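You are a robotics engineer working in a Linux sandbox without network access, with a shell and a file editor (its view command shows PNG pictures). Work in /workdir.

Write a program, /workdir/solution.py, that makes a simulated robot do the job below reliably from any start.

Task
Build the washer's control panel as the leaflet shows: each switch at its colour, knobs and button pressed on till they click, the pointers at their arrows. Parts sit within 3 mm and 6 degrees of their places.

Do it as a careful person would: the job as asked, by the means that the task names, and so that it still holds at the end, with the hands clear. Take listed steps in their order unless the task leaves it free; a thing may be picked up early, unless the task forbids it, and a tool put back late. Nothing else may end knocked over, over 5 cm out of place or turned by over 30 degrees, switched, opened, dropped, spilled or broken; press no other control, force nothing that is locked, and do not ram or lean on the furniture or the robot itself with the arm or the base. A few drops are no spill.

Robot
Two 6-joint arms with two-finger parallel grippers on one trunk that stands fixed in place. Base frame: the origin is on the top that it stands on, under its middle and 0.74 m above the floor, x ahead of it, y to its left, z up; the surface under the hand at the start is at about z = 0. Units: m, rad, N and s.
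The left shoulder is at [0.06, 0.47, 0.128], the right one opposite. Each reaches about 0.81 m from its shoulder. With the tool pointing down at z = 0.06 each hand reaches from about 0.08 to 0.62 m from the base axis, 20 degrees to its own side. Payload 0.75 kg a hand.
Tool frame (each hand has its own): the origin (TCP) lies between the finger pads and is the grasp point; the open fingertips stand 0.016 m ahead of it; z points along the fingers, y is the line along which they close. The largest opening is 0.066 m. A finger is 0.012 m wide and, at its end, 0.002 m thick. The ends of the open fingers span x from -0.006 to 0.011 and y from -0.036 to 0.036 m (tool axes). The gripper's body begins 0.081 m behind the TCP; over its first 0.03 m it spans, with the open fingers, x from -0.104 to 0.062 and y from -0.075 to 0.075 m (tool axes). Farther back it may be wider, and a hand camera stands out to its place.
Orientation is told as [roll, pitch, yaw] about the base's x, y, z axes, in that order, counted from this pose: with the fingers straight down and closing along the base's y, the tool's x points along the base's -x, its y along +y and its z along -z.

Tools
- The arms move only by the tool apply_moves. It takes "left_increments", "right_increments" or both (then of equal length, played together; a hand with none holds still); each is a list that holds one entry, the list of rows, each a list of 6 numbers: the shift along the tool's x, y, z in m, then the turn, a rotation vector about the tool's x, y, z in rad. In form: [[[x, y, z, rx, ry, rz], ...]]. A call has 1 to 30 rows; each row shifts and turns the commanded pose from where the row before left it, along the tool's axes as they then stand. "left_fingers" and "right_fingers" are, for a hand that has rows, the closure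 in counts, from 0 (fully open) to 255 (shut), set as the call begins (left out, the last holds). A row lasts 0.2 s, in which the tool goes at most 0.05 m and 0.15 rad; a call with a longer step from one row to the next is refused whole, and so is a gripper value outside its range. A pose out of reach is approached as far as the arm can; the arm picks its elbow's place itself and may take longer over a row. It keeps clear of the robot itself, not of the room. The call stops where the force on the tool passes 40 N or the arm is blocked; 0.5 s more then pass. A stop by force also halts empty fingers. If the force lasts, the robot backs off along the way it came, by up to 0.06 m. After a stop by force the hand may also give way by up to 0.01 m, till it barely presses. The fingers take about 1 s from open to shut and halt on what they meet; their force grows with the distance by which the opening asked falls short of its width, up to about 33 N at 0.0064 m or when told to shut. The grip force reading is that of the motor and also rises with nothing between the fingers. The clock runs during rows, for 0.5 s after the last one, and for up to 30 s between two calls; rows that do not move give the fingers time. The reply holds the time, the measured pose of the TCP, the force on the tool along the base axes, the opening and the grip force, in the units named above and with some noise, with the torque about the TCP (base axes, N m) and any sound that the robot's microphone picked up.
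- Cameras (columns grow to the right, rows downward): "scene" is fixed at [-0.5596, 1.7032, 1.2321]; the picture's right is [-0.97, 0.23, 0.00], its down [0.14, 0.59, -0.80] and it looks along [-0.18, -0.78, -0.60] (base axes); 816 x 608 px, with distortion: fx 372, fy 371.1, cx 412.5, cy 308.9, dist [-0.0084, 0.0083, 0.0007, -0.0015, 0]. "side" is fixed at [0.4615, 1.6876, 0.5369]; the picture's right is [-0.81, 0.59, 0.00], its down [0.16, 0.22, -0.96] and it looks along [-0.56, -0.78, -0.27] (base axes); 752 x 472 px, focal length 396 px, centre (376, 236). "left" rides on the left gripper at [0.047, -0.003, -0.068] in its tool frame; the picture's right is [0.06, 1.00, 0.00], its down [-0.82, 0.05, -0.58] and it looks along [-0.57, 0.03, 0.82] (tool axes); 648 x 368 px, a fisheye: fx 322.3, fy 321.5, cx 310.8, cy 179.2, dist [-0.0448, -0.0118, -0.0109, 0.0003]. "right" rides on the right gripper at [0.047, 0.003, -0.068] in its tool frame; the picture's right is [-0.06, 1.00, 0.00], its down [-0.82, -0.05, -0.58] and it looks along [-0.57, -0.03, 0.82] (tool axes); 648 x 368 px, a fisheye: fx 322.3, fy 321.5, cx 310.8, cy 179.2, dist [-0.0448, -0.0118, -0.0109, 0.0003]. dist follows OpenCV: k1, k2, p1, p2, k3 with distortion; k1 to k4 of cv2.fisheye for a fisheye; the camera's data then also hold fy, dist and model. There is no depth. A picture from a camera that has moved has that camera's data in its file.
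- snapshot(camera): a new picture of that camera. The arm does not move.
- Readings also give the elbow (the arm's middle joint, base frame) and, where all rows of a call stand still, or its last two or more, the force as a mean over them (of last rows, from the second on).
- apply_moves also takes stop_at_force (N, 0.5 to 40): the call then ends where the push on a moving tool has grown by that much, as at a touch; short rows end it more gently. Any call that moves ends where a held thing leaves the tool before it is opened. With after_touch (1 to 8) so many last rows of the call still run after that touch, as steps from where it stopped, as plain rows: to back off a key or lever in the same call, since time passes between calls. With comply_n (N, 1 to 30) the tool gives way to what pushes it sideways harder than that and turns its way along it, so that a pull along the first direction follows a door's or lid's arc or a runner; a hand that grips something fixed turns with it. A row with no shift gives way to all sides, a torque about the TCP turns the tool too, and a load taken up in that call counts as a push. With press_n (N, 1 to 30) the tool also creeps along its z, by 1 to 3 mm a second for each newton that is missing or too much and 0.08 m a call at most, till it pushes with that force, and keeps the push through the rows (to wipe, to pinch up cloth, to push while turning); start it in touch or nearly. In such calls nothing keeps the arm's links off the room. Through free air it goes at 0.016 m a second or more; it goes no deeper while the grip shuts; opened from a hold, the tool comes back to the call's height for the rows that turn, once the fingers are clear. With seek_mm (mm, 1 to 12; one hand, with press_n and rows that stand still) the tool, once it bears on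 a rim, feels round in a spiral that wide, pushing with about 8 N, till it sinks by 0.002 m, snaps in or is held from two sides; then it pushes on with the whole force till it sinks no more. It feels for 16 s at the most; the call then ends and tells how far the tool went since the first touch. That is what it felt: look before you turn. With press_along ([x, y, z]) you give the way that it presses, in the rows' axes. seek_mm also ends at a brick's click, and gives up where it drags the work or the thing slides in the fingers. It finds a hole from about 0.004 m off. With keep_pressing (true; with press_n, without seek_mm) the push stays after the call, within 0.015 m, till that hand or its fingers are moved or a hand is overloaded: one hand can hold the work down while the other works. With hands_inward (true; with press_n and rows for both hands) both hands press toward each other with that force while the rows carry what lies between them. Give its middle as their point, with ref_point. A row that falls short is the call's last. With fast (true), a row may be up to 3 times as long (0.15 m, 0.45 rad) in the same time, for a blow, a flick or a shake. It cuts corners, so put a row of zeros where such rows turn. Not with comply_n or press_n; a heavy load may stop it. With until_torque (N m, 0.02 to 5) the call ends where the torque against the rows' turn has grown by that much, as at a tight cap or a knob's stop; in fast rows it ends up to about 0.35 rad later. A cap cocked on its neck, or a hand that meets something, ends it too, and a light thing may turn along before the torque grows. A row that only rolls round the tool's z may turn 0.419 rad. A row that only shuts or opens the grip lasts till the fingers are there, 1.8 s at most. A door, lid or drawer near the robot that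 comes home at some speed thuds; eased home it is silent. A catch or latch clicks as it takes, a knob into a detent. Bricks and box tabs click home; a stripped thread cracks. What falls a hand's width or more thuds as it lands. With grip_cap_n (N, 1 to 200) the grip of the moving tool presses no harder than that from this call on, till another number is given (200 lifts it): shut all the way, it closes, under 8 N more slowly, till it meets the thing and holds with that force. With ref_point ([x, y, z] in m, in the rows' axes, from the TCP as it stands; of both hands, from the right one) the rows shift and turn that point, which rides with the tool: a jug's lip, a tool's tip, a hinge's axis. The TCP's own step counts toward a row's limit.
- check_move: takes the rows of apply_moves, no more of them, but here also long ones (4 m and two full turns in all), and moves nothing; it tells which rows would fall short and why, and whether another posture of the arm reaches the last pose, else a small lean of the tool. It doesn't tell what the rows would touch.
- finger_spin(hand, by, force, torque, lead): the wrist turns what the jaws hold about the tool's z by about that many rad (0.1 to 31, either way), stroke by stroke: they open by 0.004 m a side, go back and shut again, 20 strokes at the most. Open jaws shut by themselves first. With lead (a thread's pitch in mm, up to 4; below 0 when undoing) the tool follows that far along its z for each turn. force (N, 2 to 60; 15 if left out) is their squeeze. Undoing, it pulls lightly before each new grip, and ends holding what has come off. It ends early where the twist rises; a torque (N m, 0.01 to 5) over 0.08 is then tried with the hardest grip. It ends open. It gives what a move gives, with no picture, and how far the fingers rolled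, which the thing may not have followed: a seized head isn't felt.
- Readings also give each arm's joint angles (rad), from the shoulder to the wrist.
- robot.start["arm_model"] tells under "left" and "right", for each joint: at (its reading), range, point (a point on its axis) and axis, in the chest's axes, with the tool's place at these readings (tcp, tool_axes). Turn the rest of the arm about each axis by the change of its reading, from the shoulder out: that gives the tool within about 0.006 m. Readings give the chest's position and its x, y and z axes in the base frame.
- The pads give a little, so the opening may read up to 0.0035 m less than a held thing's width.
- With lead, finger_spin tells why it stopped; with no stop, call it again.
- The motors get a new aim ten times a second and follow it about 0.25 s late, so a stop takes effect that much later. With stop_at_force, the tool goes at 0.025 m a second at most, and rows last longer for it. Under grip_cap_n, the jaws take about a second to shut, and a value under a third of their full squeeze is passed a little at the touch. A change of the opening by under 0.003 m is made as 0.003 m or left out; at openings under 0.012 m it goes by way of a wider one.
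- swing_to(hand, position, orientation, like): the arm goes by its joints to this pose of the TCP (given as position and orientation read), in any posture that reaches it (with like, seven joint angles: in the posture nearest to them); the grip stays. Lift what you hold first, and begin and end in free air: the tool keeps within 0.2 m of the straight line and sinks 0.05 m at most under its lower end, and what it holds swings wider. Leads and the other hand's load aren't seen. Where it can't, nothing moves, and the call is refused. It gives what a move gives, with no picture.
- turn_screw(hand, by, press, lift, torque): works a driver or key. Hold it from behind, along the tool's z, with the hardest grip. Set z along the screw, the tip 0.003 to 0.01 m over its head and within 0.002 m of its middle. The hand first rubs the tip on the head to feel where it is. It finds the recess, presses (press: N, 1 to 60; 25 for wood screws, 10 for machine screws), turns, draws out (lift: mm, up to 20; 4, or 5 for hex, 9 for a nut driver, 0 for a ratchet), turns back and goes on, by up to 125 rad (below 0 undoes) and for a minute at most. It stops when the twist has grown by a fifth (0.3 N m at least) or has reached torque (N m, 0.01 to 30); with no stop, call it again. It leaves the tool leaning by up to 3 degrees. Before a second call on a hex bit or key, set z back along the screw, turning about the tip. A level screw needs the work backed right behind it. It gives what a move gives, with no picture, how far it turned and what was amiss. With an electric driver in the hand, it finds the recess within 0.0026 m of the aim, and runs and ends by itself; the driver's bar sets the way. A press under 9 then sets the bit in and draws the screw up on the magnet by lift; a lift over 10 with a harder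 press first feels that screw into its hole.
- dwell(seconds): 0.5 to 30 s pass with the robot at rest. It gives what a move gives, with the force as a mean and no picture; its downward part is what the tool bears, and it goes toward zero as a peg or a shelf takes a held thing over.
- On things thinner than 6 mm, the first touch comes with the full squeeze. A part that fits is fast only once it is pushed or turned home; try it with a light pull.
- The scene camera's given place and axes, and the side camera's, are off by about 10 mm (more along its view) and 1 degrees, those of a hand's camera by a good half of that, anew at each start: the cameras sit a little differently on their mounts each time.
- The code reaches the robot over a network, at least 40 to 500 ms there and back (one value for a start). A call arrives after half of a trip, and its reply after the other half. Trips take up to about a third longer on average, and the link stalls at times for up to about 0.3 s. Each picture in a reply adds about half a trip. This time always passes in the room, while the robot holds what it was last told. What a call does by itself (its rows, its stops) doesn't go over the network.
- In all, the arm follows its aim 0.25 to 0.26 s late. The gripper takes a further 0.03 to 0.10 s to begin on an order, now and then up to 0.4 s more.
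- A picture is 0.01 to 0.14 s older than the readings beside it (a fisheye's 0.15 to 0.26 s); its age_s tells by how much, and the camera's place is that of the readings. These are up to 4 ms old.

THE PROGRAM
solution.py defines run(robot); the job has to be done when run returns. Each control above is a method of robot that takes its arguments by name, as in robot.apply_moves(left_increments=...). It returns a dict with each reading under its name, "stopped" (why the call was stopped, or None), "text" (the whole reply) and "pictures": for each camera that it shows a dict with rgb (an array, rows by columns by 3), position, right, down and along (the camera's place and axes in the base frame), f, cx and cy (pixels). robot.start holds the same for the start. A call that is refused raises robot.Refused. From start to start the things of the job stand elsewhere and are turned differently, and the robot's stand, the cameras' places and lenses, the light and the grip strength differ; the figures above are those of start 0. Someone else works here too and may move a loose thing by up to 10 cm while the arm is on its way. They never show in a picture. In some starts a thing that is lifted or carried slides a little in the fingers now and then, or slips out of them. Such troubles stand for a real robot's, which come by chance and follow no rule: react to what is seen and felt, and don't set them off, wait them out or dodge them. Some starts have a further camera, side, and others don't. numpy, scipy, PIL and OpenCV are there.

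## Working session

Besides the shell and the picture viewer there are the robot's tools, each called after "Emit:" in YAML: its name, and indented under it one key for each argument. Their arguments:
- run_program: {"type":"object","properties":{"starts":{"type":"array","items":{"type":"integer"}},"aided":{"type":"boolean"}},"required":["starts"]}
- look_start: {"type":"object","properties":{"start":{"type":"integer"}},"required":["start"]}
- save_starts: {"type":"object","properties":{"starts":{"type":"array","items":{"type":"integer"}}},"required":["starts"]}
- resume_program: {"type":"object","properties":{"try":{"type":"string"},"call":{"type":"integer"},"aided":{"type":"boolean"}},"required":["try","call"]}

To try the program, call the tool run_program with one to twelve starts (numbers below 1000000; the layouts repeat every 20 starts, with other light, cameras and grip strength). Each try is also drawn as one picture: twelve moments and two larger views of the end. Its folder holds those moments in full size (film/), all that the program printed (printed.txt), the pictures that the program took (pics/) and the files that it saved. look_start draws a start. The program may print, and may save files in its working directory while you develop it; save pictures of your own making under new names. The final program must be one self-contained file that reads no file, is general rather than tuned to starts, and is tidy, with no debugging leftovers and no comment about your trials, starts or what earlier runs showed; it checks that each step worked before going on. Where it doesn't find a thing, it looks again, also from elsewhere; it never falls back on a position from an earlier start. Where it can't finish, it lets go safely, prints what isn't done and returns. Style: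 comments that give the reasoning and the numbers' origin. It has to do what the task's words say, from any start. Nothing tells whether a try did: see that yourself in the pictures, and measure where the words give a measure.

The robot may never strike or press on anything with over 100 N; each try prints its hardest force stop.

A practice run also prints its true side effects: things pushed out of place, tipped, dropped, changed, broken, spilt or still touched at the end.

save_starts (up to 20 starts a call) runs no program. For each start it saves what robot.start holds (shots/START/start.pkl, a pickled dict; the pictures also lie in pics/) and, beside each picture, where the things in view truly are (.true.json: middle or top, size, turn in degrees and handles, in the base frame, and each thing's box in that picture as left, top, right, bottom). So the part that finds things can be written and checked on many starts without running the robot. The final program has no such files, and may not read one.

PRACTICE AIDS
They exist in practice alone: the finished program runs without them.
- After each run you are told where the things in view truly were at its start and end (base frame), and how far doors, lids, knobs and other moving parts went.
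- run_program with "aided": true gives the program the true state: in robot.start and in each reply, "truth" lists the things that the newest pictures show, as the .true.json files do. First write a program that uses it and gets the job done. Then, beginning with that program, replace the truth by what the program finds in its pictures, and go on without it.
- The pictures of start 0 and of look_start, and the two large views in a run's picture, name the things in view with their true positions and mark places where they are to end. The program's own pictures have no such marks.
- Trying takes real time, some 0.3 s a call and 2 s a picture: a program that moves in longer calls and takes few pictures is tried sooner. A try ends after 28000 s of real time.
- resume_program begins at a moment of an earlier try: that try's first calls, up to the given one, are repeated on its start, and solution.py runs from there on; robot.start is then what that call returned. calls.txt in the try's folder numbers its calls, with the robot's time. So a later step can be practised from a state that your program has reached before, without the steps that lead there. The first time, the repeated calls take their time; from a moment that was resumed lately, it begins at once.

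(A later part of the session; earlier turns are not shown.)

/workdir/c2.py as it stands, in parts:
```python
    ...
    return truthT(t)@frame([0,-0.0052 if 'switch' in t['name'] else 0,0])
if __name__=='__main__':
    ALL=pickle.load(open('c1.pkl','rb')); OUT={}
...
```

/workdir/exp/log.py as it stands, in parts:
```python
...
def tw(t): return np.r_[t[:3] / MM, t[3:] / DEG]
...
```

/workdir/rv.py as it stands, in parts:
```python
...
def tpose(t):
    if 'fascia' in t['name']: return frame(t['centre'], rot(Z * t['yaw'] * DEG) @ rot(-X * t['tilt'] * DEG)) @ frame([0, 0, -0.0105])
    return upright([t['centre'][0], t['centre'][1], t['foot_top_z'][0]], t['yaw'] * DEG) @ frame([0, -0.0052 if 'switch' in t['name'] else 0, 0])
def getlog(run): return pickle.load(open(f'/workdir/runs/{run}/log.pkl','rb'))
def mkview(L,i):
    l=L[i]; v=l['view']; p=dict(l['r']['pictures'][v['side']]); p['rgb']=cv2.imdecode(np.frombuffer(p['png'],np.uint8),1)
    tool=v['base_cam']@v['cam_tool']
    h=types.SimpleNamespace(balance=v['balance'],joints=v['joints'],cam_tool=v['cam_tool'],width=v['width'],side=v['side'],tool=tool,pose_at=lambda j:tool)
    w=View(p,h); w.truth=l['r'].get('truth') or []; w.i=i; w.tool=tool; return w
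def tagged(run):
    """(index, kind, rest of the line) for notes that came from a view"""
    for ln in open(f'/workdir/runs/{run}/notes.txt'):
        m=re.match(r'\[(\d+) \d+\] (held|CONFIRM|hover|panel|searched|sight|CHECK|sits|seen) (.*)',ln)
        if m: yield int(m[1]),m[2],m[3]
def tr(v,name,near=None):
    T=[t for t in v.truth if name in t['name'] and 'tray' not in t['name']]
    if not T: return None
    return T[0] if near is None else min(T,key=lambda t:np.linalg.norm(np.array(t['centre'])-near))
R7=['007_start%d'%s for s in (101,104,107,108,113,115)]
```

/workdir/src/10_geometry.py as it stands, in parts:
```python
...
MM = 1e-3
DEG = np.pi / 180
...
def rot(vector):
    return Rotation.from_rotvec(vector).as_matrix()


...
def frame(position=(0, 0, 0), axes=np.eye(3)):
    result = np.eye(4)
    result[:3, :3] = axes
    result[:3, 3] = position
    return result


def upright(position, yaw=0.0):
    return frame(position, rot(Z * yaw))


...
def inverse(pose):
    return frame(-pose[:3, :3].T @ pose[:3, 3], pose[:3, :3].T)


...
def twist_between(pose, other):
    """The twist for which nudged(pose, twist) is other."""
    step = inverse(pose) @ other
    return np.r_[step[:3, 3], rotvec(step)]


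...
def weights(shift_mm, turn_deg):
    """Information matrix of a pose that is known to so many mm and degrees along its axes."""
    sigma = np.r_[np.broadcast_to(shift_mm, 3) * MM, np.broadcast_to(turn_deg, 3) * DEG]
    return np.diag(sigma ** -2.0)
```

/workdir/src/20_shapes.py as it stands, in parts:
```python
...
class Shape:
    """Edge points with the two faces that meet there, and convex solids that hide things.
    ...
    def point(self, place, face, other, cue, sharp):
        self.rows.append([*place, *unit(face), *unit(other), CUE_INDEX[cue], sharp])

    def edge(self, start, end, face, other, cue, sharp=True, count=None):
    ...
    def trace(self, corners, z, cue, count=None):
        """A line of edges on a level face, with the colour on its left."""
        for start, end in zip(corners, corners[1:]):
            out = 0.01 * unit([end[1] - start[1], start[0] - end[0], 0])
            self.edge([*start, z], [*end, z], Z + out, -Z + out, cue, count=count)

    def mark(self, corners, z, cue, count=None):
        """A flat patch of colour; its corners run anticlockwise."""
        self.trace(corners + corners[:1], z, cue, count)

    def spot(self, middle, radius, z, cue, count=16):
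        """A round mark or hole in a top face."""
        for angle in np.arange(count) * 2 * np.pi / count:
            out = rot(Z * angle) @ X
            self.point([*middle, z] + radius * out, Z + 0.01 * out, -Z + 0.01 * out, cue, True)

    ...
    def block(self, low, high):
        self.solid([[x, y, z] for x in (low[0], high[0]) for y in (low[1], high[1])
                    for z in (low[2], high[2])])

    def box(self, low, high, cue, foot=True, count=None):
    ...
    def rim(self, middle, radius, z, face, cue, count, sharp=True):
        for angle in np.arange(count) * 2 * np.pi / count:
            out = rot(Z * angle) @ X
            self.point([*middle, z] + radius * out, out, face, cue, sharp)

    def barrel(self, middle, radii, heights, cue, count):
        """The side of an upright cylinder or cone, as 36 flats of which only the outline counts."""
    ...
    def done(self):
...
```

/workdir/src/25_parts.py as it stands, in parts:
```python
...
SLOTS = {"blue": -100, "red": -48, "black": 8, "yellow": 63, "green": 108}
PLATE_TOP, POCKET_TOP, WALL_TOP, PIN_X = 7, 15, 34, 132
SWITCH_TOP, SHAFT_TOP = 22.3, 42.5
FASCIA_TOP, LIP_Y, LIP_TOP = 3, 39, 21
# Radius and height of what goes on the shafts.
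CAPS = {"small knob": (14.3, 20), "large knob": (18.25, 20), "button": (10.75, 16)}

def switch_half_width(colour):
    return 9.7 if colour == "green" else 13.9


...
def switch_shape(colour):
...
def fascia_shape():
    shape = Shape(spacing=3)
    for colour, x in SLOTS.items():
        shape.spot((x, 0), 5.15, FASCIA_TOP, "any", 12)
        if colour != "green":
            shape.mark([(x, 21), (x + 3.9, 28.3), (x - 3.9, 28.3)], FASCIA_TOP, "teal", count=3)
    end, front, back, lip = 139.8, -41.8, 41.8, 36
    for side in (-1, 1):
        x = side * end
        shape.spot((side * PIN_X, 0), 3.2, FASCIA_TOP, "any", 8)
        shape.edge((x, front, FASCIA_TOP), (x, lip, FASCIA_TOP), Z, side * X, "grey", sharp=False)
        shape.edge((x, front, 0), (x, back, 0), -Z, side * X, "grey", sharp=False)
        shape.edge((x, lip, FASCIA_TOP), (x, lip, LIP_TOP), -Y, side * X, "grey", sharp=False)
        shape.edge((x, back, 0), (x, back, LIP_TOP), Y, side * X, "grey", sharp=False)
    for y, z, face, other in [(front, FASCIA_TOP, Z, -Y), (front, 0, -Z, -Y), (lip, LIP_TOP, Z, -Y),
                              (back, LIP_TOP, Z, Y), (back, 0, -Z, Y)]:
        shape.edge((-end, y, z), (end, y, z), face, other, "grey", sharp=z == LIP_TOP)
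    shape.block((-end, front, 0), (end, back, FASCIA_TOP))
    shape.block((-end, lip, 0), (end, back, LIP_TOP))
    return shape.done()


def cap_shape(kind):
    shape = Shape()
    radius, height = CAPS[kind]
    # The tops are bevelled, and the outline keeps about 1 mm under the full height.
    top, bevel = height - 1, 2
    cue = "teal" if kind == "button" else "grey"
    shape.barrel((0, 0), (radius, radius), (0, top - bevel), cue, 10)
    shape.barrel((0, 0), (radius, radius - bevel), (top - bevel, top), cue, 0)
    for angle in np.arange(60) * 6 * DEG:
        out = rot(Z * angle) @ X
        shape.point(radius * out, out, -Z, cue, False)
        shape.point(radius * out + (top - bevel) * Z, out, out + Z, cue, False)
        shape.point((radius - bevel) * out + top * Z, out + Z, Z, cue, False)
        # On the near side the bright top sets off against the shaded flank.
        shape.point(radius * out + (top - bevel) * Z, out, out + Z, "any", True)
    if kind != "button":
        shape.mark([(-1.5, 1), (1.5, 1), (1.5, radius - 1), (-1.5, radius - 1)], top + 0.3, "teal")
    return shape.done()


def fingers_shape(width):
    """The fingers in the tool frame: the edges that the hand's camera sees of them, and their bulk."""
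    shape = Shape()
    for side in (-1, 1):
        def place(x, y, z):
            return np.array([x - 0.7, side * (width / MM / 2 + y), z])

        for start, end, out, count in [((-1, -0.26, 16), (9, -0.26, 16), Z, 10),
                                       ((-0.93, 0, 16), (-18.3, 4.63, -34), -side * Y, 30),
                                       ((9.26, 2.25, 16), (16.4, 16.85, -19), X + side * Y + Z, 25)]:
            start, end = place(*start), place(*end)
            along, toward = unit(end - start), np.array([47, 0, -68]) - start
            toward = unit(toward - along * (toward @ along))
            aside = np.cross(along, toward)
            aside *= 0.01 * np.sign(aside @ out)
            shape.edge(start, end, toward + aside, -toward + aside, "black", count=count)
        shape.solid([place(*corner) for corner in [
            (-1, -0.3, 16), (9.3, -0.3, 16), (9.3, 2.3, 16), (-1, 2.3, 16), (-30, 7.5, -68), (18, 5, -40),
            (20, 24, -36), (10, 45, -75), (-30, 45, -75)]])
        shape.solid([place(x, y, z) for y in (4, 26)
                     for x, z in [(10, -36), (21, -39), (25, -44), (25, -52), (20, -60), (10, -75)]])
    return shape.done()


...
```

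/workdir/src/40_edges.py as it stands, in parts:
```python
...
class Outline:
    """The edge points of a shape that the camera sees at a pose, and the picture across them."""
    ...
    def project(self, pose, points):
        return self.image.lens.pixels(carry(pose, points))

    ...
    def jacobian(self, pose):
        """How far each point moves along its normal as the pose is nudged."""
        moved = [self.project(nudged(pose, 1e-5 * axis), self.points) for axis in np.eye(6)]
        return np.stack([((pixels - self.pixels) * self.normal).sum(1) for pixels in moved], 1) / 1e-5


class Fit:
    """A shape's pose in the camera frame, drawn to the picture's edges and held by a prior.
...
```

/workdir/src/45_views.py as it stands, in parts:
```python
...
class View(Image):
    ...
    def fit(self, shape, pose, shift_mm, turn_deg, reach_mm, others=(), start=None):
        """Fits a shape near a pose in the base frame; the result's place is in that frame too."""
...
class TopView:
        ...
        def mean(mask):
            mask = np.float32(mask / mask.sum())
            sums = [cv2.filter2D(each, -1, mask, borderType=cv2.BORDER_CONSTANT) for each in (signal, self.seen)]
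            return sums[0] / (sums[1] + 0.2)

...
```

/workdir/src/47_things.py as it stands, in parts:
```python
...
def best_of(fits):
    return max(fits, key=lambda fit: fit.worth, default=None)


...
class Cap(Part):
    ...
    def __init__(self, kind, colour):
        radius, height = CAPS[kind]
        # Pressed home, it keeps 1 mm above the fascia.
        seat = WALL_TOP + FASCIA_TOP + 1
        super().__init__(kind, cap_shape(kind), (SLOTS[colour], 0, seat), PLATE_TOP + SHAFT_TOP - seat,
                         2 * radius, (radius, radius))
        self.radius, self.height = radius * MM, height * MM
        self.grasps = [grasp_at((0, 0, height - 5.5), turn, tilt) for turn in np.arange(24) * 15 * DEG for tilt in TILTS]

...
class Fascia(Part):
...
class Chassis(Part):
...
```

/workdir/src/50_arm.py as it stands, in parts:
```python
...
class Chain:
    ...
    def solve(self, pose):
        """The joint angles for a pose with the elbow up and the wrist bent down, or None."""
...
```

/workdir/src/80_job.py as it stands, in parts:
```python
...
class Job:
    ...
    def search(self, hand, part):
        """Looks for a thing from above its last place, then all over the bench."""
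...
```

View /workdir/v/a.png

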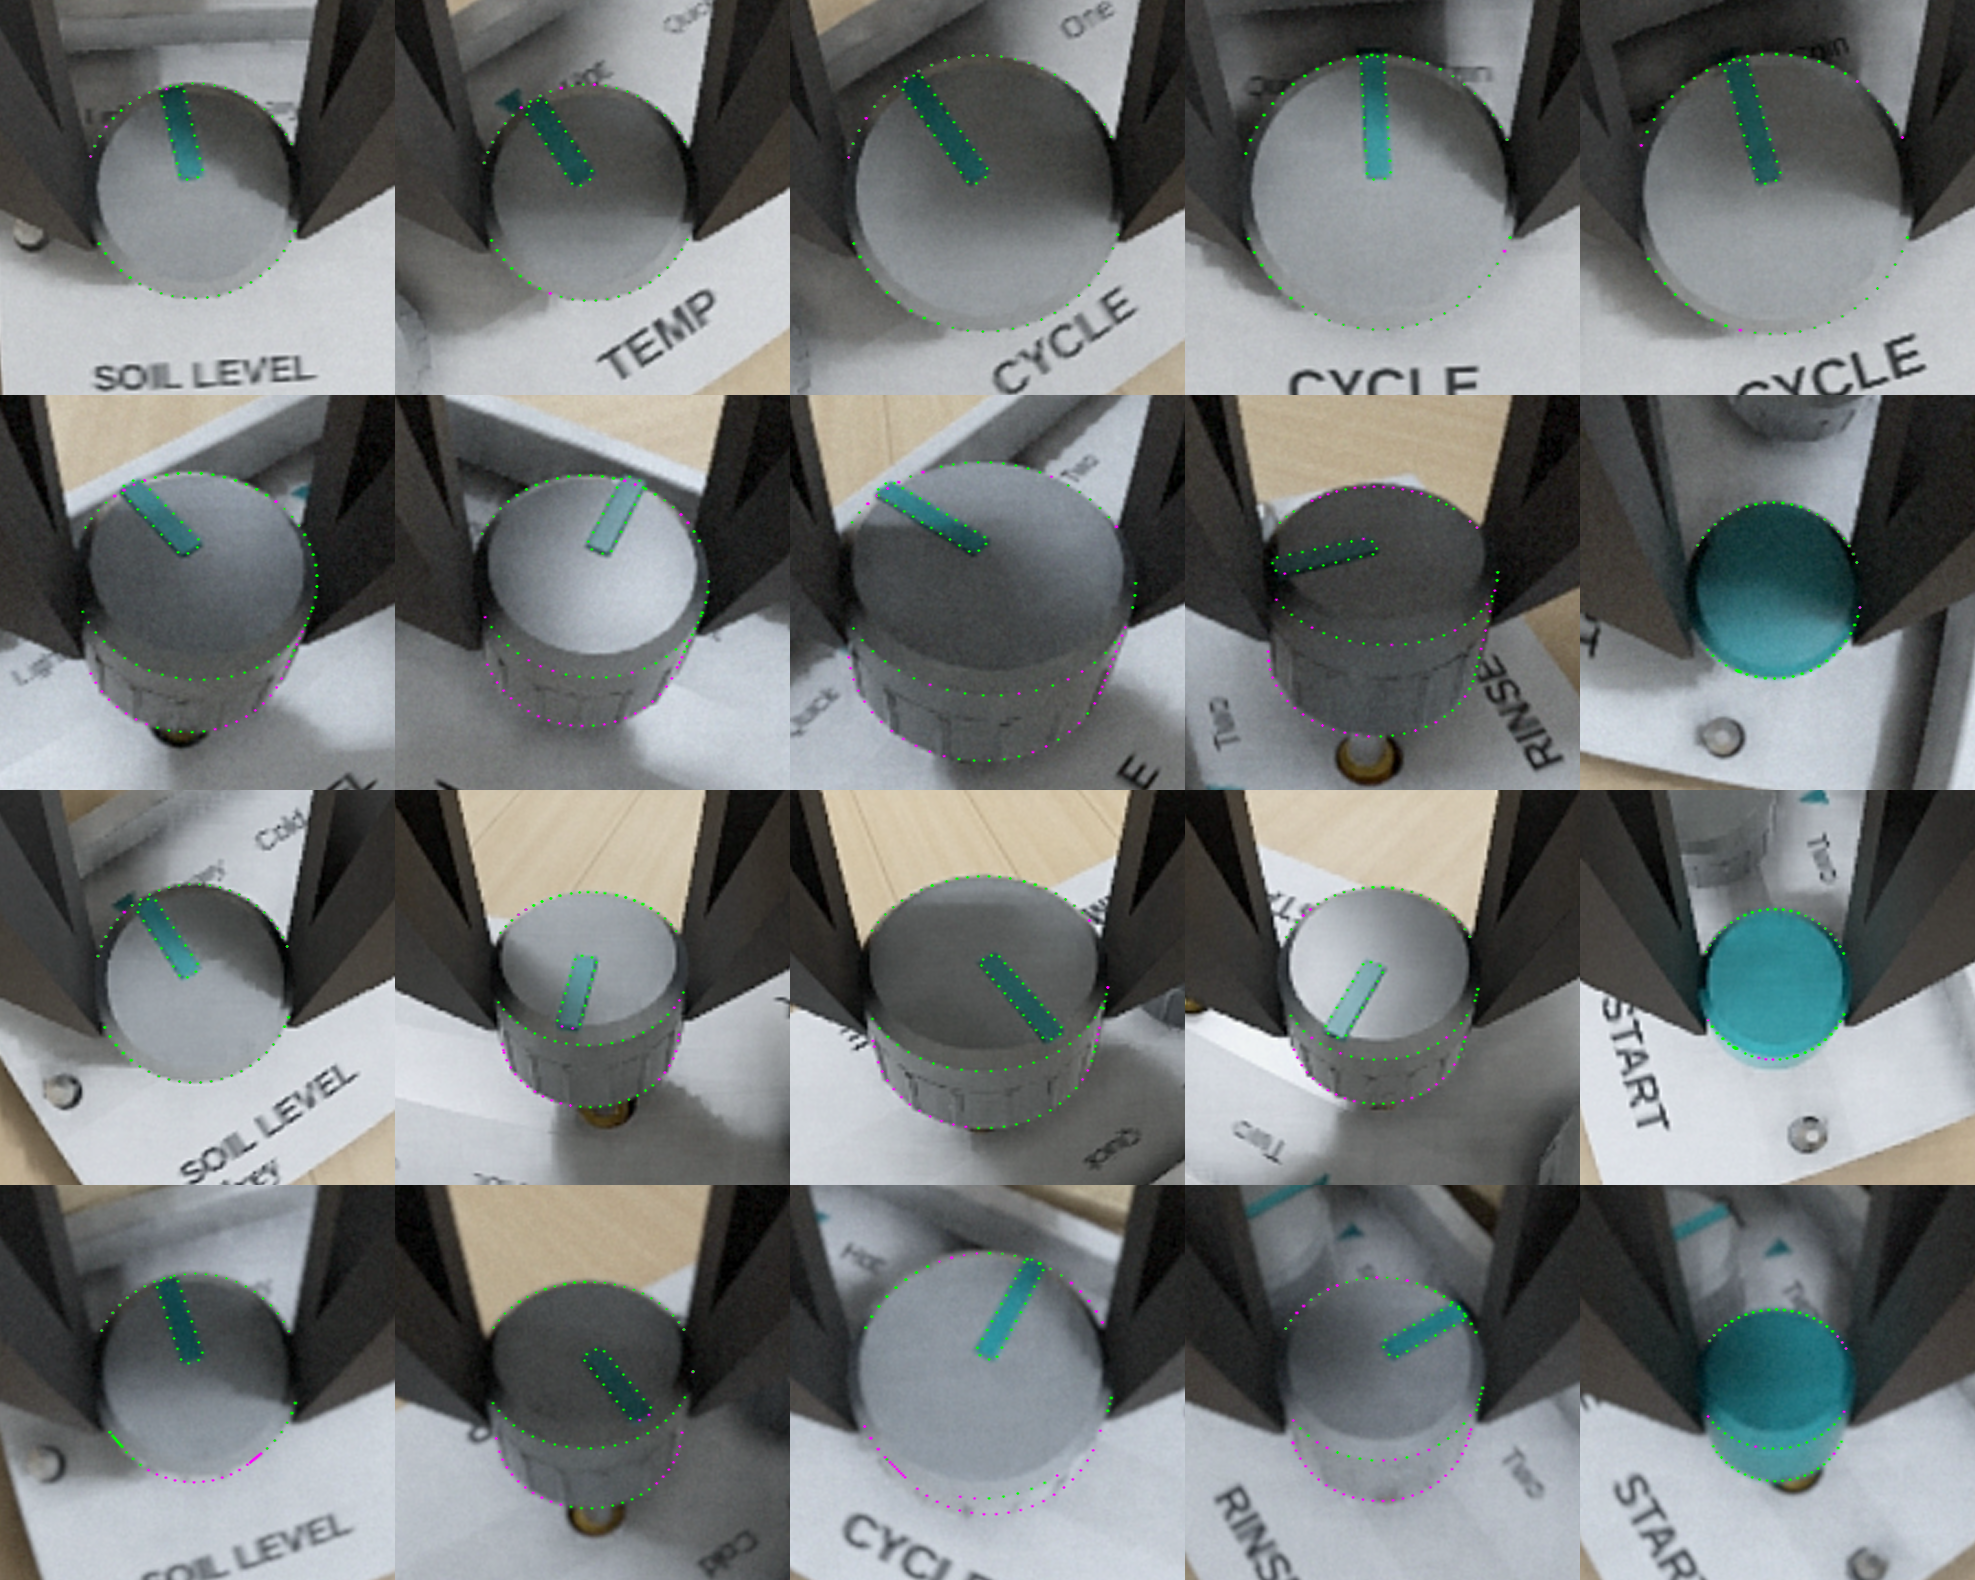

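```bash
cd /workdir; cat > cal.py <<'EOF'
from rv import *
def calibrate(builder,theta,sig,samples,iters=6,verbose=True):
    """samples: [view, prior(base), W, screens, pose(cam)]"""
    names=list(theta); th=np.array([theta[n] for n in names],float); th0=th.copy(); S=np.array([sig.get(n,1.0) for n in names])
    for it in range(iters):
        sh=builder(**dict(zip(names,th))); ds=[(builder(**dict(zip(names,th+1e-3*e))).points-sh.points)/1e-3 for e in np.eye(len(th))]
        H=np.diag(S**-2.); g=H@(th0-th); tot=[]
        for s in samples:
            v,prior,W,scr,pose=s; prior=v.cam_base@prior
            f=Fit(v,sh,pose,prior,W,(3,2,2) if it==0 else (2,),scr); s[4]=f.pose; tot.append(f.match)
            o=Outline(v,sh,f.pose,scr)
            if len(o.points)<8: continue
            off,trust=o.search(2.5); w=trust/(1+(off/0.9)**2)**2
            J=o.jacobian(f.pose); K=np.stack([((o.project(f.pose,o.points+d[o.index]*1e-3)-o.pixels)*o.normal).sum(1)/1e-3 for d in ds],1)
            A=J.T*w@J+W; b=J.T@(w*off)+W@twist_between(f.pose,prior); B=J.T*w@K
            H+=K.T*w@K-B.T@np.linalg.solve(A,B); g+=K.T@(w*off)-B.T@np.linalg.solve(A,b)
        th=th+np.linalg.solve(H,g)*1.3
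        if verbose: print(it,'match %.3f'%np.mean(tot),' '.join('%s=%.2f'%p for p in zip(names,th)),flush=True)
    print('sd',' '.join('%s=%.2f'%p for p in zip(names,np.sqrt(np.diag(np.linalg.inv(H))))))
    return dict(zip(names,th))
EOF
cat > a4.py <<'EOF'
from cal import *
def fascia(top=3,hole=5.15,a0=21,a1=28.3,aw=3.9,end=139.8,front=-41.8,back=41.8,lip=36,ltop=21,pin=3.2,z0=0,lipb=41.8):
    shape = Shape(spacing=3)
    for colour, x in SLOTS.items():
        shape.spot((x, 0), hole, top, "any", 12)
        if colour != "green":
            shape.mark([(x, a0), (x + aw, a1), (x - aw, a1)], top, "teal", count=3)
    for side in (-1, 1):
        x = side * end
        shape.spot((side * PIN_X, 0), pin, top, "any", 8)
        shape.edge((x, front, top), (x, lip, top), Z, side * X, "grey", sharp=False,count=26)
        shape.edge((x, front, z0), (x, back, z0), -Z, side * X, "grey", sharp=False,count=28)
        shape.edge((x, lip, top), (x, lip, ltop), -Y, side * X, "grey", sharp=False,count=6)
        shape.edge((x, back, z0), (x, lipb, ltop), Y, side * X, "grey", sharp=False,count=7)
    for y, z, face, other in [(front, top, Z, -Y), (front, z0, -Z, -Y), (lip, ltop, Z, -Y), (lipb, ltop, Z, Y), (back, z0, -Z, Y)]:
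        shape.edge((-end, y, z), (end, y, z), face, other, "grey", sharp=z == ltop,count=93)
    shape.block((-end, front, z0), (end, back, top))
    shape.block((-end, lip, z0), (end, lipb, ltop))
    return shape.done()
if __name__=='__main__':
    samples=[]; sh=fascia()
    for run in R7:
        L=getlog(run); held=None
        for i,k,rest in tagged(run):
            if 'fascia' not in rest: continue
            if k in('hover','searched','CONFIRM','held','panel') and float(rest.split(' w')[1][:4])>0.5:
                v=mkview(L,i); t=tr(v,'fascia')
                if t is None or (t['tilt']>0 and k!='hover'): continue
                T=tpose(t); scr=[]
                if k=='panel':
                    if abs(t['centre'][2]-0.045)>0.001: continue
                    T[2,3]=0.034
                    for c in v.truth:
                        if ('knob' in c['name'] or 'button' in c['name']) and 'tray' not in c['name'] and c['centre'][2]>0.04:
                            scr.append(c)
                if k=='CONFIRM': T[2,3]=0.034
                rotw=[0.25,0.25,1] if k in('panel','CONFIRM') else [0.7,0.7,1]
                W=weights([5,5,1],rotw)
                f=best_of(v.fit(sh,T,[5,5,1],rotw,4,start=frame(s*MM)@T) for s in [np.array([a,b,0]) for a in(-4,0,4) for b in(-4,0,4)])
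                C=f.place@inverse(T)
                scr=[(v.cam_base@C@tpose(c),cap_shape('button' if 'button' in c['name'] else c['name']),2*MM) for c in scr]
                print(run,i,k,'%.2f'%f.match,tw(twist_between(T,f.place)))
                if f.match>0.45: samples.append([v,T,W,scr,f.pose])
    th=calibrate(fascia,dict(hole=5.15,a0=21,a1=28.3,aw=3.9,end=139.8,front=-41.8,back=41.8,lip=36,ltop=21,pin=3.2,z0=0,lipb=41.8),{},samples,7)
    for s in samples: print(s[0].i,tw(twist_between(s[1],s[0].base_cam@s[4])))
EOF
python3 a4.py
```

```text
007_start101 311 hover 0.79 [ 3.23 -0.84 -0.07  0.67  0.61 -0.18]
007_start101 325 held 0.59 [ 1.68  1.44  0.3  -0.26  0.4  -0.73]
007_start101 364 CONFIRM 0.66 [ 1.07  1.98  0.93 -0.01 -0.01 -0.07]
007_start101 382 panel 0.78 [ 2.44  1.43  0.07 -0.01 -0.21  0.17]
007_start101 440 panel 0.74 [ 2.55  1.24  0.51 -0.04  0.08  0.  ]
007_start101 491 panel 0.72 [ 3.25  1.59  0.12 -0.07  0.08 -0.01]
007_start101 513 panel 0.71 [ 3.15  1.66  0.4  -0.05  0.11  0.01]
007_start101 524 panel 0.72 [ 3.41  1.56  0.41 -0.07  0.08  0.03]
007_start104 326 hover 0.91 [ 0.98 -1.84 -0.07 -0.21  0.11 -0.16]
007_start104 337 held 0.66 [-0.53 -2.84  0.46 -0.41 -0.13  0.04]
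007_start104 361 CONFIRM 0.77 [-2.04 -2.65  0.28 -0.2  -0.03 -0.45]
007_start104 378 panel 0.76 [-1.95 -4.06 -0.05 -0.01 -0.06 -0.49]
007_start104 430 panel 0.69 [-1.83 -3.78 -0.59 -0.04  0.05 -0.49]
007_start104 441 panel 0.67 [-1.73 -3.69 -0.43 -0.01  0.05 -0.45]
007_start104 490 panel 0.65 [-2.64 -3.33  0.18 -0.04 -0.    0.49]
007_start104 536 panel 0.77 [-1.97 -2.87  0.15  0.03 -0.1   0.55]
007_start104 593 panel 0.60 [-0.74 -3.09  0.13 -0.   -0.04 -0.39]
007_start107 403 hover 0.38 [ 2.09  3.24 -0.12  0.1  -0.01 -0.12]
007_start107 440 CONFIRM 0.76 [-0.19 -2.66  0.01 -0.01  0.04 -0.06]
007_start107 457 panel 0.77 [ 0.09 -2.61 -0.06  0.03  0.06 -0.08]
007_start107 555 panel 0.58 [-0.35 -3.18  0.05 -0.29 -0.09 -0.18]
007_start107 566 panel 0.59 [-0.54 -3.29 -0.04 -0.31 -0.03 -0.13]
007_start107 579 panel 0.60 [-0.31 -3.09 -0.03 -0.28 -0.01 -0.16]
007_start107 635 panel 0.59 [-0.1  -3.25 -0.02 -0.11  0.03 -0.16]
007_start107 677 panel 0.76 [ 0.01 -3.24 -0.15 -0.04  0.06 -0.39]
007_start107 697 panel 0.68 [-0.11 -3.3   0.15 -0.05  0.01 -0.3 ]
007_start108 384 hover 0.91 [-0.29  3.34  0.7  -0.45  0.06 -0.18]
007_start108 397 held 0.65 [ 3.07 -1.54  0.65 -0.12 -0.17  0.61]
007_start108 432 CONFIRM 0.73 [ 1.1  -1.82  1.08 -0.09  0.06 -0.04]
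007_start108 448 panel 0.83 [ 1.57 -2.9   0.83  0.01 -0.07  0.01]
007_start108 501 panel 0.68 [ 3.2  -2.59  0.98 -0.09 -0.06 -0.07]
007_start108 542 panel 0.80 [ 1.72 -2.27  0.58 -0.04  0.09  0.21]
007_start108 560 panel 0.80 [ 1.44 -2.25  0.77 -0.03  0.08  0.07]
007_start108 610 panel 0.86 [ 0.82 -1.89  0.35 -0.09 -0.01  0.  ]
007_start108 626 panel 0.85 [ 0.93 -2.07  0.61 -0.07  0.   -0.08]
007_start108 674 panel 0.86 [ 1.39 -1.33  0.13 -0.    0.07 -0.07]
007_start113 402 hover 0.88 [ 4.31  0.4  -1.1  -0.2   0.11  0.14]
007_start113 413 held 0.71 [ 4.56  0.41  0.98 -0.56 -0.54  1.05]
007_start113 436 CONFIRM 0.67 [ 6.33  1.02  3.16 -0.28 -0.18  0.59]
007_start113 452 panel 0.76 [ 3.94 -0.76  0.24 -0.01  0.04  0.23]
007_start113 498 panel 0.85 [ 3.19 -0.81  0.7  -0.03 -0.01  0.25]
007_start113 520 panel 0.84 [ 3.51 -0.3   0.61 -0.03  0.02  0.3 ]
007_start113 532 panel 0.85 [ 3.55 -0.23  0.59 -0.03  0.02  0.36]
007_start113 548 panel 0.84 [ 2.99 -0.46  0.51 -0.03 -0.01  0.35]
007_start113 569 panel 0.84 [ 0.83 -0.16  0.51 -0.03  0.02  0.46]
007_start113 590 panel 0.83 [ 3.78  0.07  0.5  -0.03  0.04  0.52]
007_start115 334 searched 0.93 [ 8.18  6.71 -2.1   0.07 -0.16 -1.29]
007_start115 338 hover 0.31 [ 7.71  6.56 -0.63 -0.11 -0.29  1.02]
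007_start115 351 held 0.74 [-3.26 -3.58  0.32 -0.23 -0.4  -0.56]
0 match 0.810 hole=5.40 a0=20.92 a1=28.00 aw=3.44 end=139.85 front=-42.11 back=41.85 lip=36.20 ltop=20.56 pin=3.42 z0=0.22 lipb=41.87
1 match 0.845 hole=5.54 a0=20.72 a1=27.88 aw=3.18 end=139.83 front=-42.17 back=41.87 lip=36.21 ltop=20.42 pin=3.57 z0=0.33 lipb=41.83
2 match 0.857 hole=5.59 a0=20.61 a1=27.85 aw=3.08 end=139.81 front=-42.19 back=41.86 lip=36.20 ltop=20.39 pin=3.67 z0=0.21 lipb=41.80
3 match 0.859 hole=5.60 a0=20.57 a1=27.84 aw=3.05 end=139.81 front=-42.19 back=41.86 lip=36.20 ltop=20.40 pin=3.71 z0=0.18 lipb=41.79
4 match 0.860 hole=5.60 a0=20.55 a1=27.83 aw=3.04 end=139.81 front=-42.19 back=41.85 lip=36.20 ltop=20.40 pin=3.73 z0=0.11 lipb=41.78
5 match 0.860 hole=5.60 a0=20.55 a1=27.84 aw=3.04 end=139.81 front=-42.19 back=41.86 lip=36.20 ltop=20.40 pin=3.74 z0=0.15 lipb=41.78
6 match 0.860 hole=5.60 a0=20.56 a1=27.83 aw=3.04 end=139.81 front=-42.20 back=41.86 lip=36.20 ltop=20.40 pin=3.75 z0=0.17 lipb=41.78
sd hole=0.02 a0=0.21 a1=0.05 aw=0.07 end=0.06 front=0.05 back=0.10 lip=0.05 ltop=0.10 pin=0.05 z0=0.86 lipb=0.05
311 [ 3.32 -0.69 -0.17  1.13  0.6  -0.21]
325 [ 2.07  1.4   0.    0.1   0.23 -0.58]
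364 [ 1.69  2.06  0.4   0.11 -0.03 -0.04]
382 [ 2.57  1.78  0.01  0.03 -0.1   0.14]
440 [ 2.27  1.57  0.28 -0.02 -0.    0.04]
491 [ 2.78  1.91 -0.05 -0.05 -0.03  0.03]
513 [ 2.55  2.01  0.29 -0.05 -0.04  0.07]
524 [ 2.86  1.88  0.25 -0.05 -0.05  0.09]
326 [ 1.58 -1.92 -0.37  0.25  0.1  -0.15]
337 [-0.97 -3.11  0.17 -0.14 -0.2   0.01]
361 [-0.85 -2.87 -0.35 -0.01 -0.03 -0.42]
378 [-1.94 -3.65  0.09 -0.04 -0.04 -0.5 ]
430 [-1.53 -3.49 -0.24 -0.06  0.03 -0.53]
441 [-1.36 -3.37 -0.1  -0.05  0.03 -0.49]
490 [-1.76 -2.85  0.31 -0.09 -0.05  0.47]
536 [-1.43 -2.68 -0.1   0.03 -0.03  0.54]
593 [-0.76 -2.72  0.11 -0.02 -0.02 -0.39]
440 [ 0.32 -2.6  -0.46  0.13  0.01 -0.06]
457 [ 0.05 -2.26 -0.21  0.03  0.02 -0.06]
555 [ 0.07 -3.31 -0.17  0.05  0.01 -0.16]
566 [-0.03 -3.42 -0.22  0.06  0.1  -0.13]
579 [ 0.14 -3.2  -0.21  0.09  0.1  -0.16]
635 [ 0.09 -3.3  -0.48  0.13  0.04 -0.19]
677 [ 0.   -3.03 -0.24  0.08  0.19 -0.36]
697 [-0.07 -3.03 -0.02  0.05  0.12 -0.31]
384 [ 0.09  3.4   0.44 -0.03  0.02 -0.17]
397 [ 2.69 -1.55  0.38  0.2  -0.29  0.72]
432 [ 1.88 -1.77  0.5  -0.05  0.08 -0.06]
448 [ 1.57 -2.55  0.71  0.04 -0.09  0.  ]
501 [ 2.69 -2.68  0.48  0.12 -0.08 -0.03]
542 [ 1.95 -1.88  0.43  0.01  0.15  0.22]
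560 [ 1.64 -1.85  0.58  0.01  0.13  0.08]
610 [ 1.23 -1.58  0.22 -0.    0.06  0.04]
626 [ 1.34 -1.76  0.51  0.03  0.08 -0.03]
674 [ 1.32 -1.    0.05  0.04  0.09 -0.05]
402 [ 4.18  0.56 -1.08  0.33  0.13  0.2 ]
413 [ 4.67  0.55  0.87 -0.28 -0.55  1.03]
436 [ 6.97  1.17  2.97 -0.15  0.1   0.52]
452 [ 3.95 -0.34  0.3   0.02  0.06  0.25]
498 [ 4.18 -0.62  0.35 -0.02 -0.01  0.25]
520 [ 3.45 -0.14  0.24 -0.01  0.03  0.3 ]
532 [ 3.59 -0.06  0.24 -0.01  0.03  0.35]
548 [ 3.58 -0.26  0.2  -0.02  0.    0.35]
569 [ 0.   -0.    0.18 -0.01  0.01  0.47]
590 [ 4.1   0.22  0.14 -0.01  0.03  0.53]
334 [ 8.01  7.08 -2.49  0.1  -0.1  -1.28]
351 [-3.9  -3.41  0.11 -0.08 -0.41 -0.56]
```

```bash
cd /workdir; python3 - <<'EOF'
import re
p='src/25_parts.py'; s=open(p).read()
s=s.replace("FASCIA_TOP, LIP_Y, LIP_TOP = 3, 39, 21","FASCIA_TOP, LIP_Y, LIP_TOP = 3, 39, 20.4")
s=s.replace('shape.spot((x, 0), 5.15, FASCIA_TOP, "any", 12)','shape.spot((x, 0), 5.6, FASCIA_TOP, "any", 12)')
s=s.replace("[(x, 21), (x + 3.9, 28.3), (x - 3.9, 28.3)]","[(x, 20.55), (x + 3.05, 27.85), (x - 3.05, 27.85)]")
s=s.replace("end, front, back, lip = 139.8, -41.8, 41.8, 36","end, front, back, lip = 139.8, -42.2, 41.8, 36.2")
s=s.replace("(side * PIN_X, 0), 3.2,","(side * PIN_X, 0), 3.75,")
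open(p,'w').write(s)
EOF
cat > a5.py <<'EOF'
from cal import *
def cap(R=14.3,zc=18.3,r=12.6,top=20,Rb=14.3,hw=1.5,y0=1,y1=13.3,zp=20.3,zb=0,pointer=True,cue='any',zr=14):
    shape=Shape()
    shape.barrel((0,0),(Rb,Rb),(zb,zr),cue,8)
    shape.barrel((0,0),(R,R),(zr,zc),cue,2)
    shape.barrel((0,0),(R,r),(zc,top),cue,0)
    for angle in np.arange(60)*6*DEG:
        out=rot(Z*angle)@X; ch=out*(top-zc)+Z*(R-r)
        shape.point(Rb*out+zb*Z,out,-Z,cue,False)
        shape.point(R*out+zc*Z,out,ch,cue,True)
        shape.point(r*out+top*Z,ch,Z,cue,True)
    if pointer:
        c=[(-hw,y0),(hw,y0),(hw,y1),(-hw,y1)]
        for a,b,n in zip(c,c[1:]+c[:1],(2,9,2,9)): shape.trace([a,b],zp,'teal',n)
    return shape.done()
def gather(runs):
    S={k:[] for k in CAPS}; F=Fascia().shape
    for run in runs:
        L=getlog(run)
        for i,k,rest in tagged(run):
            name=rest.split(' w0')[0]
            if name not in CAPS or k not in('CONFIRM','held','hover') or float(rest.split(' w')[1][:4])<0.37: continue
            v=mkview(L,i); pos=np.array(re.search(r'\[([^\]]*)\]',rest)[1].split(),float)*MM
            c=tr(v,name,pos); t=tr(v,'fascia')
            if c is None or c['tilt']>2: continue
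            P=tpose(c); P[2,3]=c['centre'][2]-CAPS[name][1]/2*MM
            if k=='hover':
                if pos[2]>0.02: continue
                P[2,3]=c['foot_top_z'][0]; sw,rw=[6,6,1.2],[0.3,0.3,3]; start=frame(np.r_[pos[:2]-P[:2,3],0])@P
            else:
                if t is None or abs(t['centre'][2]-0.045)>0.001: continue
                T=tpose(t); T[2,3]=0.034
                sc=types.SimpleNamespace(shape=cap_shape(name),pose=upright(pos))
                f=best_of(v.fit(F,T,[5,5,0.7],[0.15,0.15,1],4,[sc],start=frame(s*MM)@T) for s in [np.array([a,b,0]) for a in(-4,0,4) for b in(-4,0,4)])
                if f.match<0.6: continue
                if k=='CONFIRM':
                    x=(inverse(T)@P)[0,3]; col=min(SLOTS,key=lambda s:abs(SLOTS[s]*MM-x)); P=f.place@frame([SLOTS[col]*MM,0,P[2,3]-0.034]); sw,rw=[0.7,0.7,0.35],[0.3,0.3,3]
                else:
                    # the yaw of the truth is rounded, so only the height is firm
                    P=f.place@inverse(T)@P; sw,rw=[1,1,0.45],[0.5+0.7*c['tilt']]*2+[3]
                start=P
            sh=cap(**START[name])
            g=best_of(v.fit(sh,P,sw,rw,2,start=frame(s*MM)@start) for s in (0*X,1.5*X,-1.5*X,1.5*Y,-1.5*Y))
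            if g.match>0.4: S[name].append([v,P,weights(sw,rw),[],g.pose]); v.kind=k; v.run=run
    return S
START={'small knob':dict(R=14.3,zc=18.3,r=12.6,top=20,Rb=14.4,hw=1.5,y0=1,y1=13.3,zp=20.3,zb=0),
 'large knob':dict(R=18.25,zc=18.3,r=16.5,top=20,Rb=18.3,hw=1.5,y0=1,y1=17.2,zp=20.3,zb=0),
 'button':dict(R=10.9,zc=14.6,r=9.6,top=16,Rb=10.9,zb=0,pointer=False)}
if __name__=='__main__':
    S=gather(R7[:5])
    for name,samples in S.items():
        print(name,len(samples)); th=dict(START[name]); ptr=th.pop('pointer',True)
        th=calibrate(lambda **k:cap(pointer=ptr,**k),th,{},samples,6)
        for k in('hover','held','CONFIRM'):
            E=np.array([tw(twist_between(s[1],s[0].base_cam@s[4])) for s in samples if s[0].kind==k]); print(k,len(E),E.mean(0),E.std(0))
EOF
python3 a5.py
```

```text
small knob 39
0 match 0.713 R=14.50 zc=17.74 r=12.53 top=19.85 Rb=14.53 hw=1.55 y0=1.08 y1=13.53 zp=20.16 zb=0.17
1 match 0.745 R=14.49 zc=17.85 r=12.50 top=19.97 Rb=14.57 hw=1.55 y0=1.08 y1=13.52 zp=20.29 zb=0.58
2 match 0.748 R=14.49 zc=17.85 r=12.50 top=19.97 Rb=14.61 hw=1.55 y0=1.08 y1=13.52 zp=20.29 zb=0.71
3 match 0.749 R=14.49 zc=17.85 r=12.50 top=19.97 Rb=14.62 hw=1.55 y0=1.07 y1=13.52 zp=20.29 zb=0.77
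4 match 0.749 R=14.49 zc=17.85 r=12.50 top=19.97 Rb=14.63 hw=1.55 y0=1.07 y1=13.52 zp=20.29 zb=0.80
5 match 0.748 R=14.49 zc=17.85 r=12.50 top=19.97 Rb=14.63 hw=1.55 y0=1.07 y1=13.52 zp=20.29 zb=0.81
sd R=0.04 zc=0.25 r=0.03 top=0.24 Rb=0.05 hw=0.01 y0=0.05 y1=0.06 zp=0.25 zb=0.32
hover 13 [-0.55  0.7   0.15 -0.01 -0.01  0.06] [1.68 2.33 0.37 0.03 0.03 0.38]
held 14 [-0.03 -0.23  0.06 -0.35  0.01  0.  ] [0.4  0.54 0.15 0.61 0.36 0.5 ]
CONFIRM 12 [ 0.08  0.32 -0.06  0.01  0.    0.5 ] [0.25 0.38 0.08 0.06 0.03 0.9 ]
large knob 15
0 match 0.715 R=18.52 zc=17.57 r=16.56 top=19.71 Rb=18.57 hw=1.56 y0=1.02 y1=17.53 zp=20.08 zb=0.01
1 match 0.745 R=18.51 zc=17.58 r=16.54 top=19.78 Rb=18.60 hw=1.56 y0=1.01 y1=17.50 zp=20.10 zb=0.23
2 match 0.748 R=18.51 zc=17.55 r=16.54 top=19.75 Rb=18.61 hw=1.56 y0=1.01 y1=17.50 zp=20.07 zb=0.24
3 match 0.749 R=18.51 zc=17.56 r=16.54 top=19.76 Rb=18.61 hw=1.56 y0=1.01 y1=17.50 zp=20.08 zb=0.25
4 match 0.749 R=18.51 zc=17.56 r=16.54 top=19.76 Rb=18.61 hw=1.56 y0=1.01 y1=17.50 zp=20.08 zb=0.25
5 match 0.749 R=18.51 zc=17.55 r=16.54 top=19.76 Rb=18.61 hw=1.56 y0=1.01 y1=17.50 zp=20.08 zb=0.25
sd R=0.06 zc=0.33 r=0.06 top=0.32 Rb=0.08 hw=0.02 y0=0.08 y1=0.10 zp=0.33 zb=0.41
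hover 4 [ 0.79  0.98  0.21 -0.02  0.01 -0.04] [2.47 1.61 0.44 0.03 0.06 0.43]
held 7 [-0.02  0.08 -0.08 -0.47 -0.19 -0.14] [0.5  0.32 0.27 0.4  0.37 0.37]
CONFIRM 4 [ 0.53  0.46  0.03 -0.01  0.02  1.49] [0.52 0.26 0.05 0.02 0.02 0.71]
button 9
0 match 0.728 R=10.97 zc=14.29 r=9.49 top=16.26 Rb=10.88 zb=-0.16
1 match 0.746 R=10.97 zc=14.25 r=9.48 top=16.21 Rb=10.89 zb=-0.09
2 match 0.744 R=10.97 zc=14.27 r=9.48 top=16.20 Rb=10.88 zb=-0.07
3 match 0.744 R=10.97 zc=14.27 r=9.48 top=16.20 Rb=10.88 zb=-0.09
4 match 0.744 R=10.97 zc=14.28 r=9.48 top=16.21 Rb=10.88 zb=-0.09
5 match 0.743 R=10.97 zc=14.27 r=9.48 top=16.21 Rb=10.87 zb=-0.09
sd R=0.05 zc=0.48 r=0.05 top=0.48 Rb=0.09 zb=0.63
hover 3 [-1.34 -0.11  0.53  0.    0.01  0.01] [2.66 1.65 0.45 0.04 0.04 0.02]
held 3 [-0.34  0.17 -0.05  0.17 -0.72  0.  ] [0.26 0.51 0.02 0.66 0.42 0.01]
CONFIRM 3 [-0.18 -0.08 -0.02  0.01 -0.    0.05] [0.24 0.23 0.02 0.03 0.03 0.04]
```

```bash
cd /workdir; python3 - <<'EOF'
p='src/25_parts.py'; s=open(p).read()
a=s.index('def cap_shape'); b=s.index('def fingers_shape')
s=s[:a]+'''def cap_shape(kind, cue):
    shape = Shape()
    radius, height, bevel = CAPS[kind]
    shape.barrel((0, 0), (radius, radius), (0, height - bevel), cue, 10)
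    shape.barrel((0, 0), (radius, radius - bevel), (height - bevel, height), cue, 0)
    for angle in np.arange(60) * 6 * DEG:
        out = rot(Z * angle) @ X
        shape.point(radius * out, out, -Z, cue, False)
        shape.point(radius * out + (height - bevel) * Z, out, out + Z, cue, True)
        shape.point((radius - bevel) * out + height * Z, out + Z, Z, cue, True)
    if kind != "button":
        shape.mark([(-1.55, 1), (1.55, 1), (1.55, radius - 1), (-1.55, radius - 1)], height + 0.3, "teal")
    return shape.done()


'''+s[b:]
s=s.replace('''# Radius and height of what goes on the shafts.
CAPS = {"small knob": (14.3, 20), "large knob": (18.25, 20), "button": (10.75, 16)}''','''# Radius, height and bevel of what goes on the shafts.
CAPS = {"small knob": (14.5, 20, 2), "large knob": (18.5, 20, 2), "button": (11, 16, 1.6)}''')
open(p,'w').write(s)
p='src/47_things.py'; s=open(p).read()
s=s.replace("radius, height = CAPS[kind]","radius, height, _ = CAPS[kind]").replace("cap_shape(kind), (SLOTS","cap_shape(kind, \"teal\" if kind == \"button\" else \"grey\"), (SLOTS")
open(p,'w').write(s)
EOF
cat > a6.py <<'EOF'
from cal import *
def switch(colour,half=13.9,d=11.7,top=22.3,z0=0,br=4.3,bt=29.4,sr=2.9,tr_=2.4,st=41.5,tw_=6.2,t1=22.2,tz=2.8):
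    shape = Shape()
    shape.box((-half, -d, z0), (half, d, top), colour, count=14)
    shape.barrel((0, 0), (br, br), (top, bt), "any", 2)
    shape.rim((0, 0), br, top, -Z, "any", 14, sharp=False)
    shape.barrel((0, 0), (sr, sr), (30, SHAFT_TOP - 2), "any", 8)
    shape.rim((0, 0), tr_, st, Z, "any", 12, sharp=False)
    c=[(tw_, 13), (tw_, t1), (-tw_, t1), (-tw_, 13)]
    for a,b,n in zip(c,c[1:],(6,8,6)): shape.trace([a,b], tz, "yellow",n)
    return shape.done()
S={c:[] for c in SLOTS}; C=Chassis().shape
for run in R7:
    L=getlog(run); 
    for i,k,rest in tagged(run):
        name=rest.split(' w0')[0]
        if 'switch' not in name or k not in('held','hover') or float(rest.split(' w')[1][:4])<0.5: continue
        v=mkview(L,i); pos=np.array(re.search(r'\[([^\]]*)\]',rest)[1].split(),float)*MM; col=name.split()[0]
        c=tr(v,name,pos); t=tr(v,'chassis')
        if c is None or c['tilt']>1: continue
        P=tpose(c)
        if k=='hover':
            if pos[2]>0.0075 or c['foot_top_z'][0]>0.005: continue
            sw,rw=[6,6,1.2],[0.3,0.3,3]; start=frame(np.r_[pos[:2]-P[:2,3],0])@P
        else:
            if t is None: continue
            T=tpose(t); T[2,3]=0
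            sc=types.SimpleNamespace(shape=switch_shape(col),pose=upright(pos,c['yaw']*DEG))
            f=best_of(v.fit(C,T,[5,5,0.7],[0.15,0.15,1],4,[sc],start=frame(s*MM)@T) for s in [np.array([a,b,0]) for a in(-4,0,4) for b in(-4,0,4)])
            if f.match<0.55: continue
            P=f.place@inverse(T)@P; sw,rw=[1,1,0.45],[0.5+0.7*c['tilt']]*2+[3]; start=P
        sh=switch(col,half=switch_half_width(col))
        g=best_of(v.fit(sh,P,sw,rw,2,start=frame(s*MM)@start) for s in (0*X,1.5*X,-1.5*X,1.5*Y,-1.5*Y))
        if g.match>0.4: S[col].append([v,P,weights(sw,rw),[],g.pose]); v.kind=k
for col,samples in S.items():
    print(col,len(samples))
    th=calibrate(lambda **k:switch(col,**k),dict(half=switch_half_width(col),d=11.7,top=22.3,z0=0,br=4.3,bt=29.4,sr=2.9,tr_=2.4,st=41.5,tw_=6.2,t1=22.2,tz=2.8),{},samples,5,False); print(' '.join('%s=%.2f'%p for p in th.items()))
    for k in('hover','held'):
        E=np.array([tw(twist_between(s[1],s[0].base_cam@s[4])) for s in samples if s[0].kind==k]); print(k,len(E),E.mean(0),E.std(0))
print(c)
EOF
python3 a6.py
```

```text
blue 13
sd half=0.07 d=0.05 top=0.31 z0=0.40 br=0.04 bt=1.00 sr=0.03 tr_=0.09 st=0.27 tw_=0.07 t1=0.12 tz=0.39
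half=13.88 d=11.92 top=23.20 z0=-0.15 br=4.38 bt=29.40 sr=2.94 tr_=2.08 st=42.77 tw_=6.29 t1=22.43 tz=2.99
hover 6 [ 1.42 -0.17 -0.17 -0.04 -0.   -0.  ] [4.02 3.09 0.98 0.04 0.09 0.54]
held 7 [ 0.04  0.36  0.07  0.16 -0.08 -0.26] [0.47 0.49 0.13 0.31 0.55 0.55]
red 13
sd half=0.07 d=0.06 top=0.37 z0=0.48 br=0.05 bt=1.00 sr=0.03 tr_=0.11 st=0.37 tw_=0.07 t1=0.13 tz=0.46
half=13.75 d=11.89 top=23.35 z0=-0.45 br=4.56 bt=29.40 sr=2.99 tr_=2.78 st=42.04 tw_=6.17 t1=22.26 tz=3.54
hover 6 [ 1.3  -1.12 -0.35 -0.02  0.03 -0.15] [2.62 3.35 0.66 0.07 0.05 0.44]
held 7 [ 0.06  0.09  0.11  0.18 -0.   -0.24] [0.37 0.19 0.22 0.41 1.39 0.49]
black 15
sd half=0.07 d=0.06 top=0.36 z0=0.48 br=0.04 bt=1.00 sr=0.03 tr_=0.17 st=0.43 tw_=0.06 t1=0.12 tz=0.45
half=13.97 d=11.79 top=23.10 z0=0.30 br=4.37 bt=29.40 sr=2.95 tr_=2.88 st=41.62 tw_=6.14 t1=22.29 tz=3.81
hover 7 [-0.58 -0.57 -0.12 -0.03  0.01 -0.15] [3.85 2.48 0.58 0.05 0.12 0.53]
held 8 [ 0.06 -0.16  0.08  0.05 -0.08  0.15] [0.65 0.32 0.25 0.37 0.42 0.48]
yellow 14
sd half=0.07 d=0.06 top=0.35 z0=0.46 br=0.04 bt=1.00 sr=0.03 tr_=0.09 st=0.33 tw_=0.06 t1=0.12 tz=0.44
half=13.72 d=11.87 top=23.34 z0=-0.62 br=4.55 bt=29.40 sr=3.03 tr_=1.99 st=42.79 tw_=6.20 t1=22.25 tz=3.61
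hover 6 [-1.   -0.57 -0.36 -0.04  0.01 -0.16] [3.7  2.86 0.88 0.06 0.11 0.44]
held 8 [ 0.01  0.06  0.09 -0.01 -0.55  0.12] [0.36 0.27 0.21 0.42 0.66 0.46]
green 15
sd half=0.05 d=0.06 top=0.38 z0=0.50 br=0.04 bt=1.00 sr=0.03 tr_=0.07 st=0.36 tw_=0.06 t1=0.13 tz=0.49
half=9.82 d=11.88 top=23.14 z0=-0.24 br=4.38 bt=29.40 sr=2.89 tr_=2.17 st=42.93 tw_=6.15 t1=22.37 tz=3.11
hover 6 [ 1.4   0.59 -0.27 -0.01  0.   -0.07] [2.42 2.58 0.25 0.05 0.1  0.31]
held 9 [-0.07 -0.28  0.07  0.23 -0.3   0.24] [0.5  0.76 0.17 0.35 0.7  0.32]
{'name': 'green switch', 'centre': [0.473, 0.201, 0.043], 'size': [0.02, 0.034, 0.043], 'yaw': 18.0, 'tilt': 1, 'foot_top_z': [0.021, 0.065]}
```

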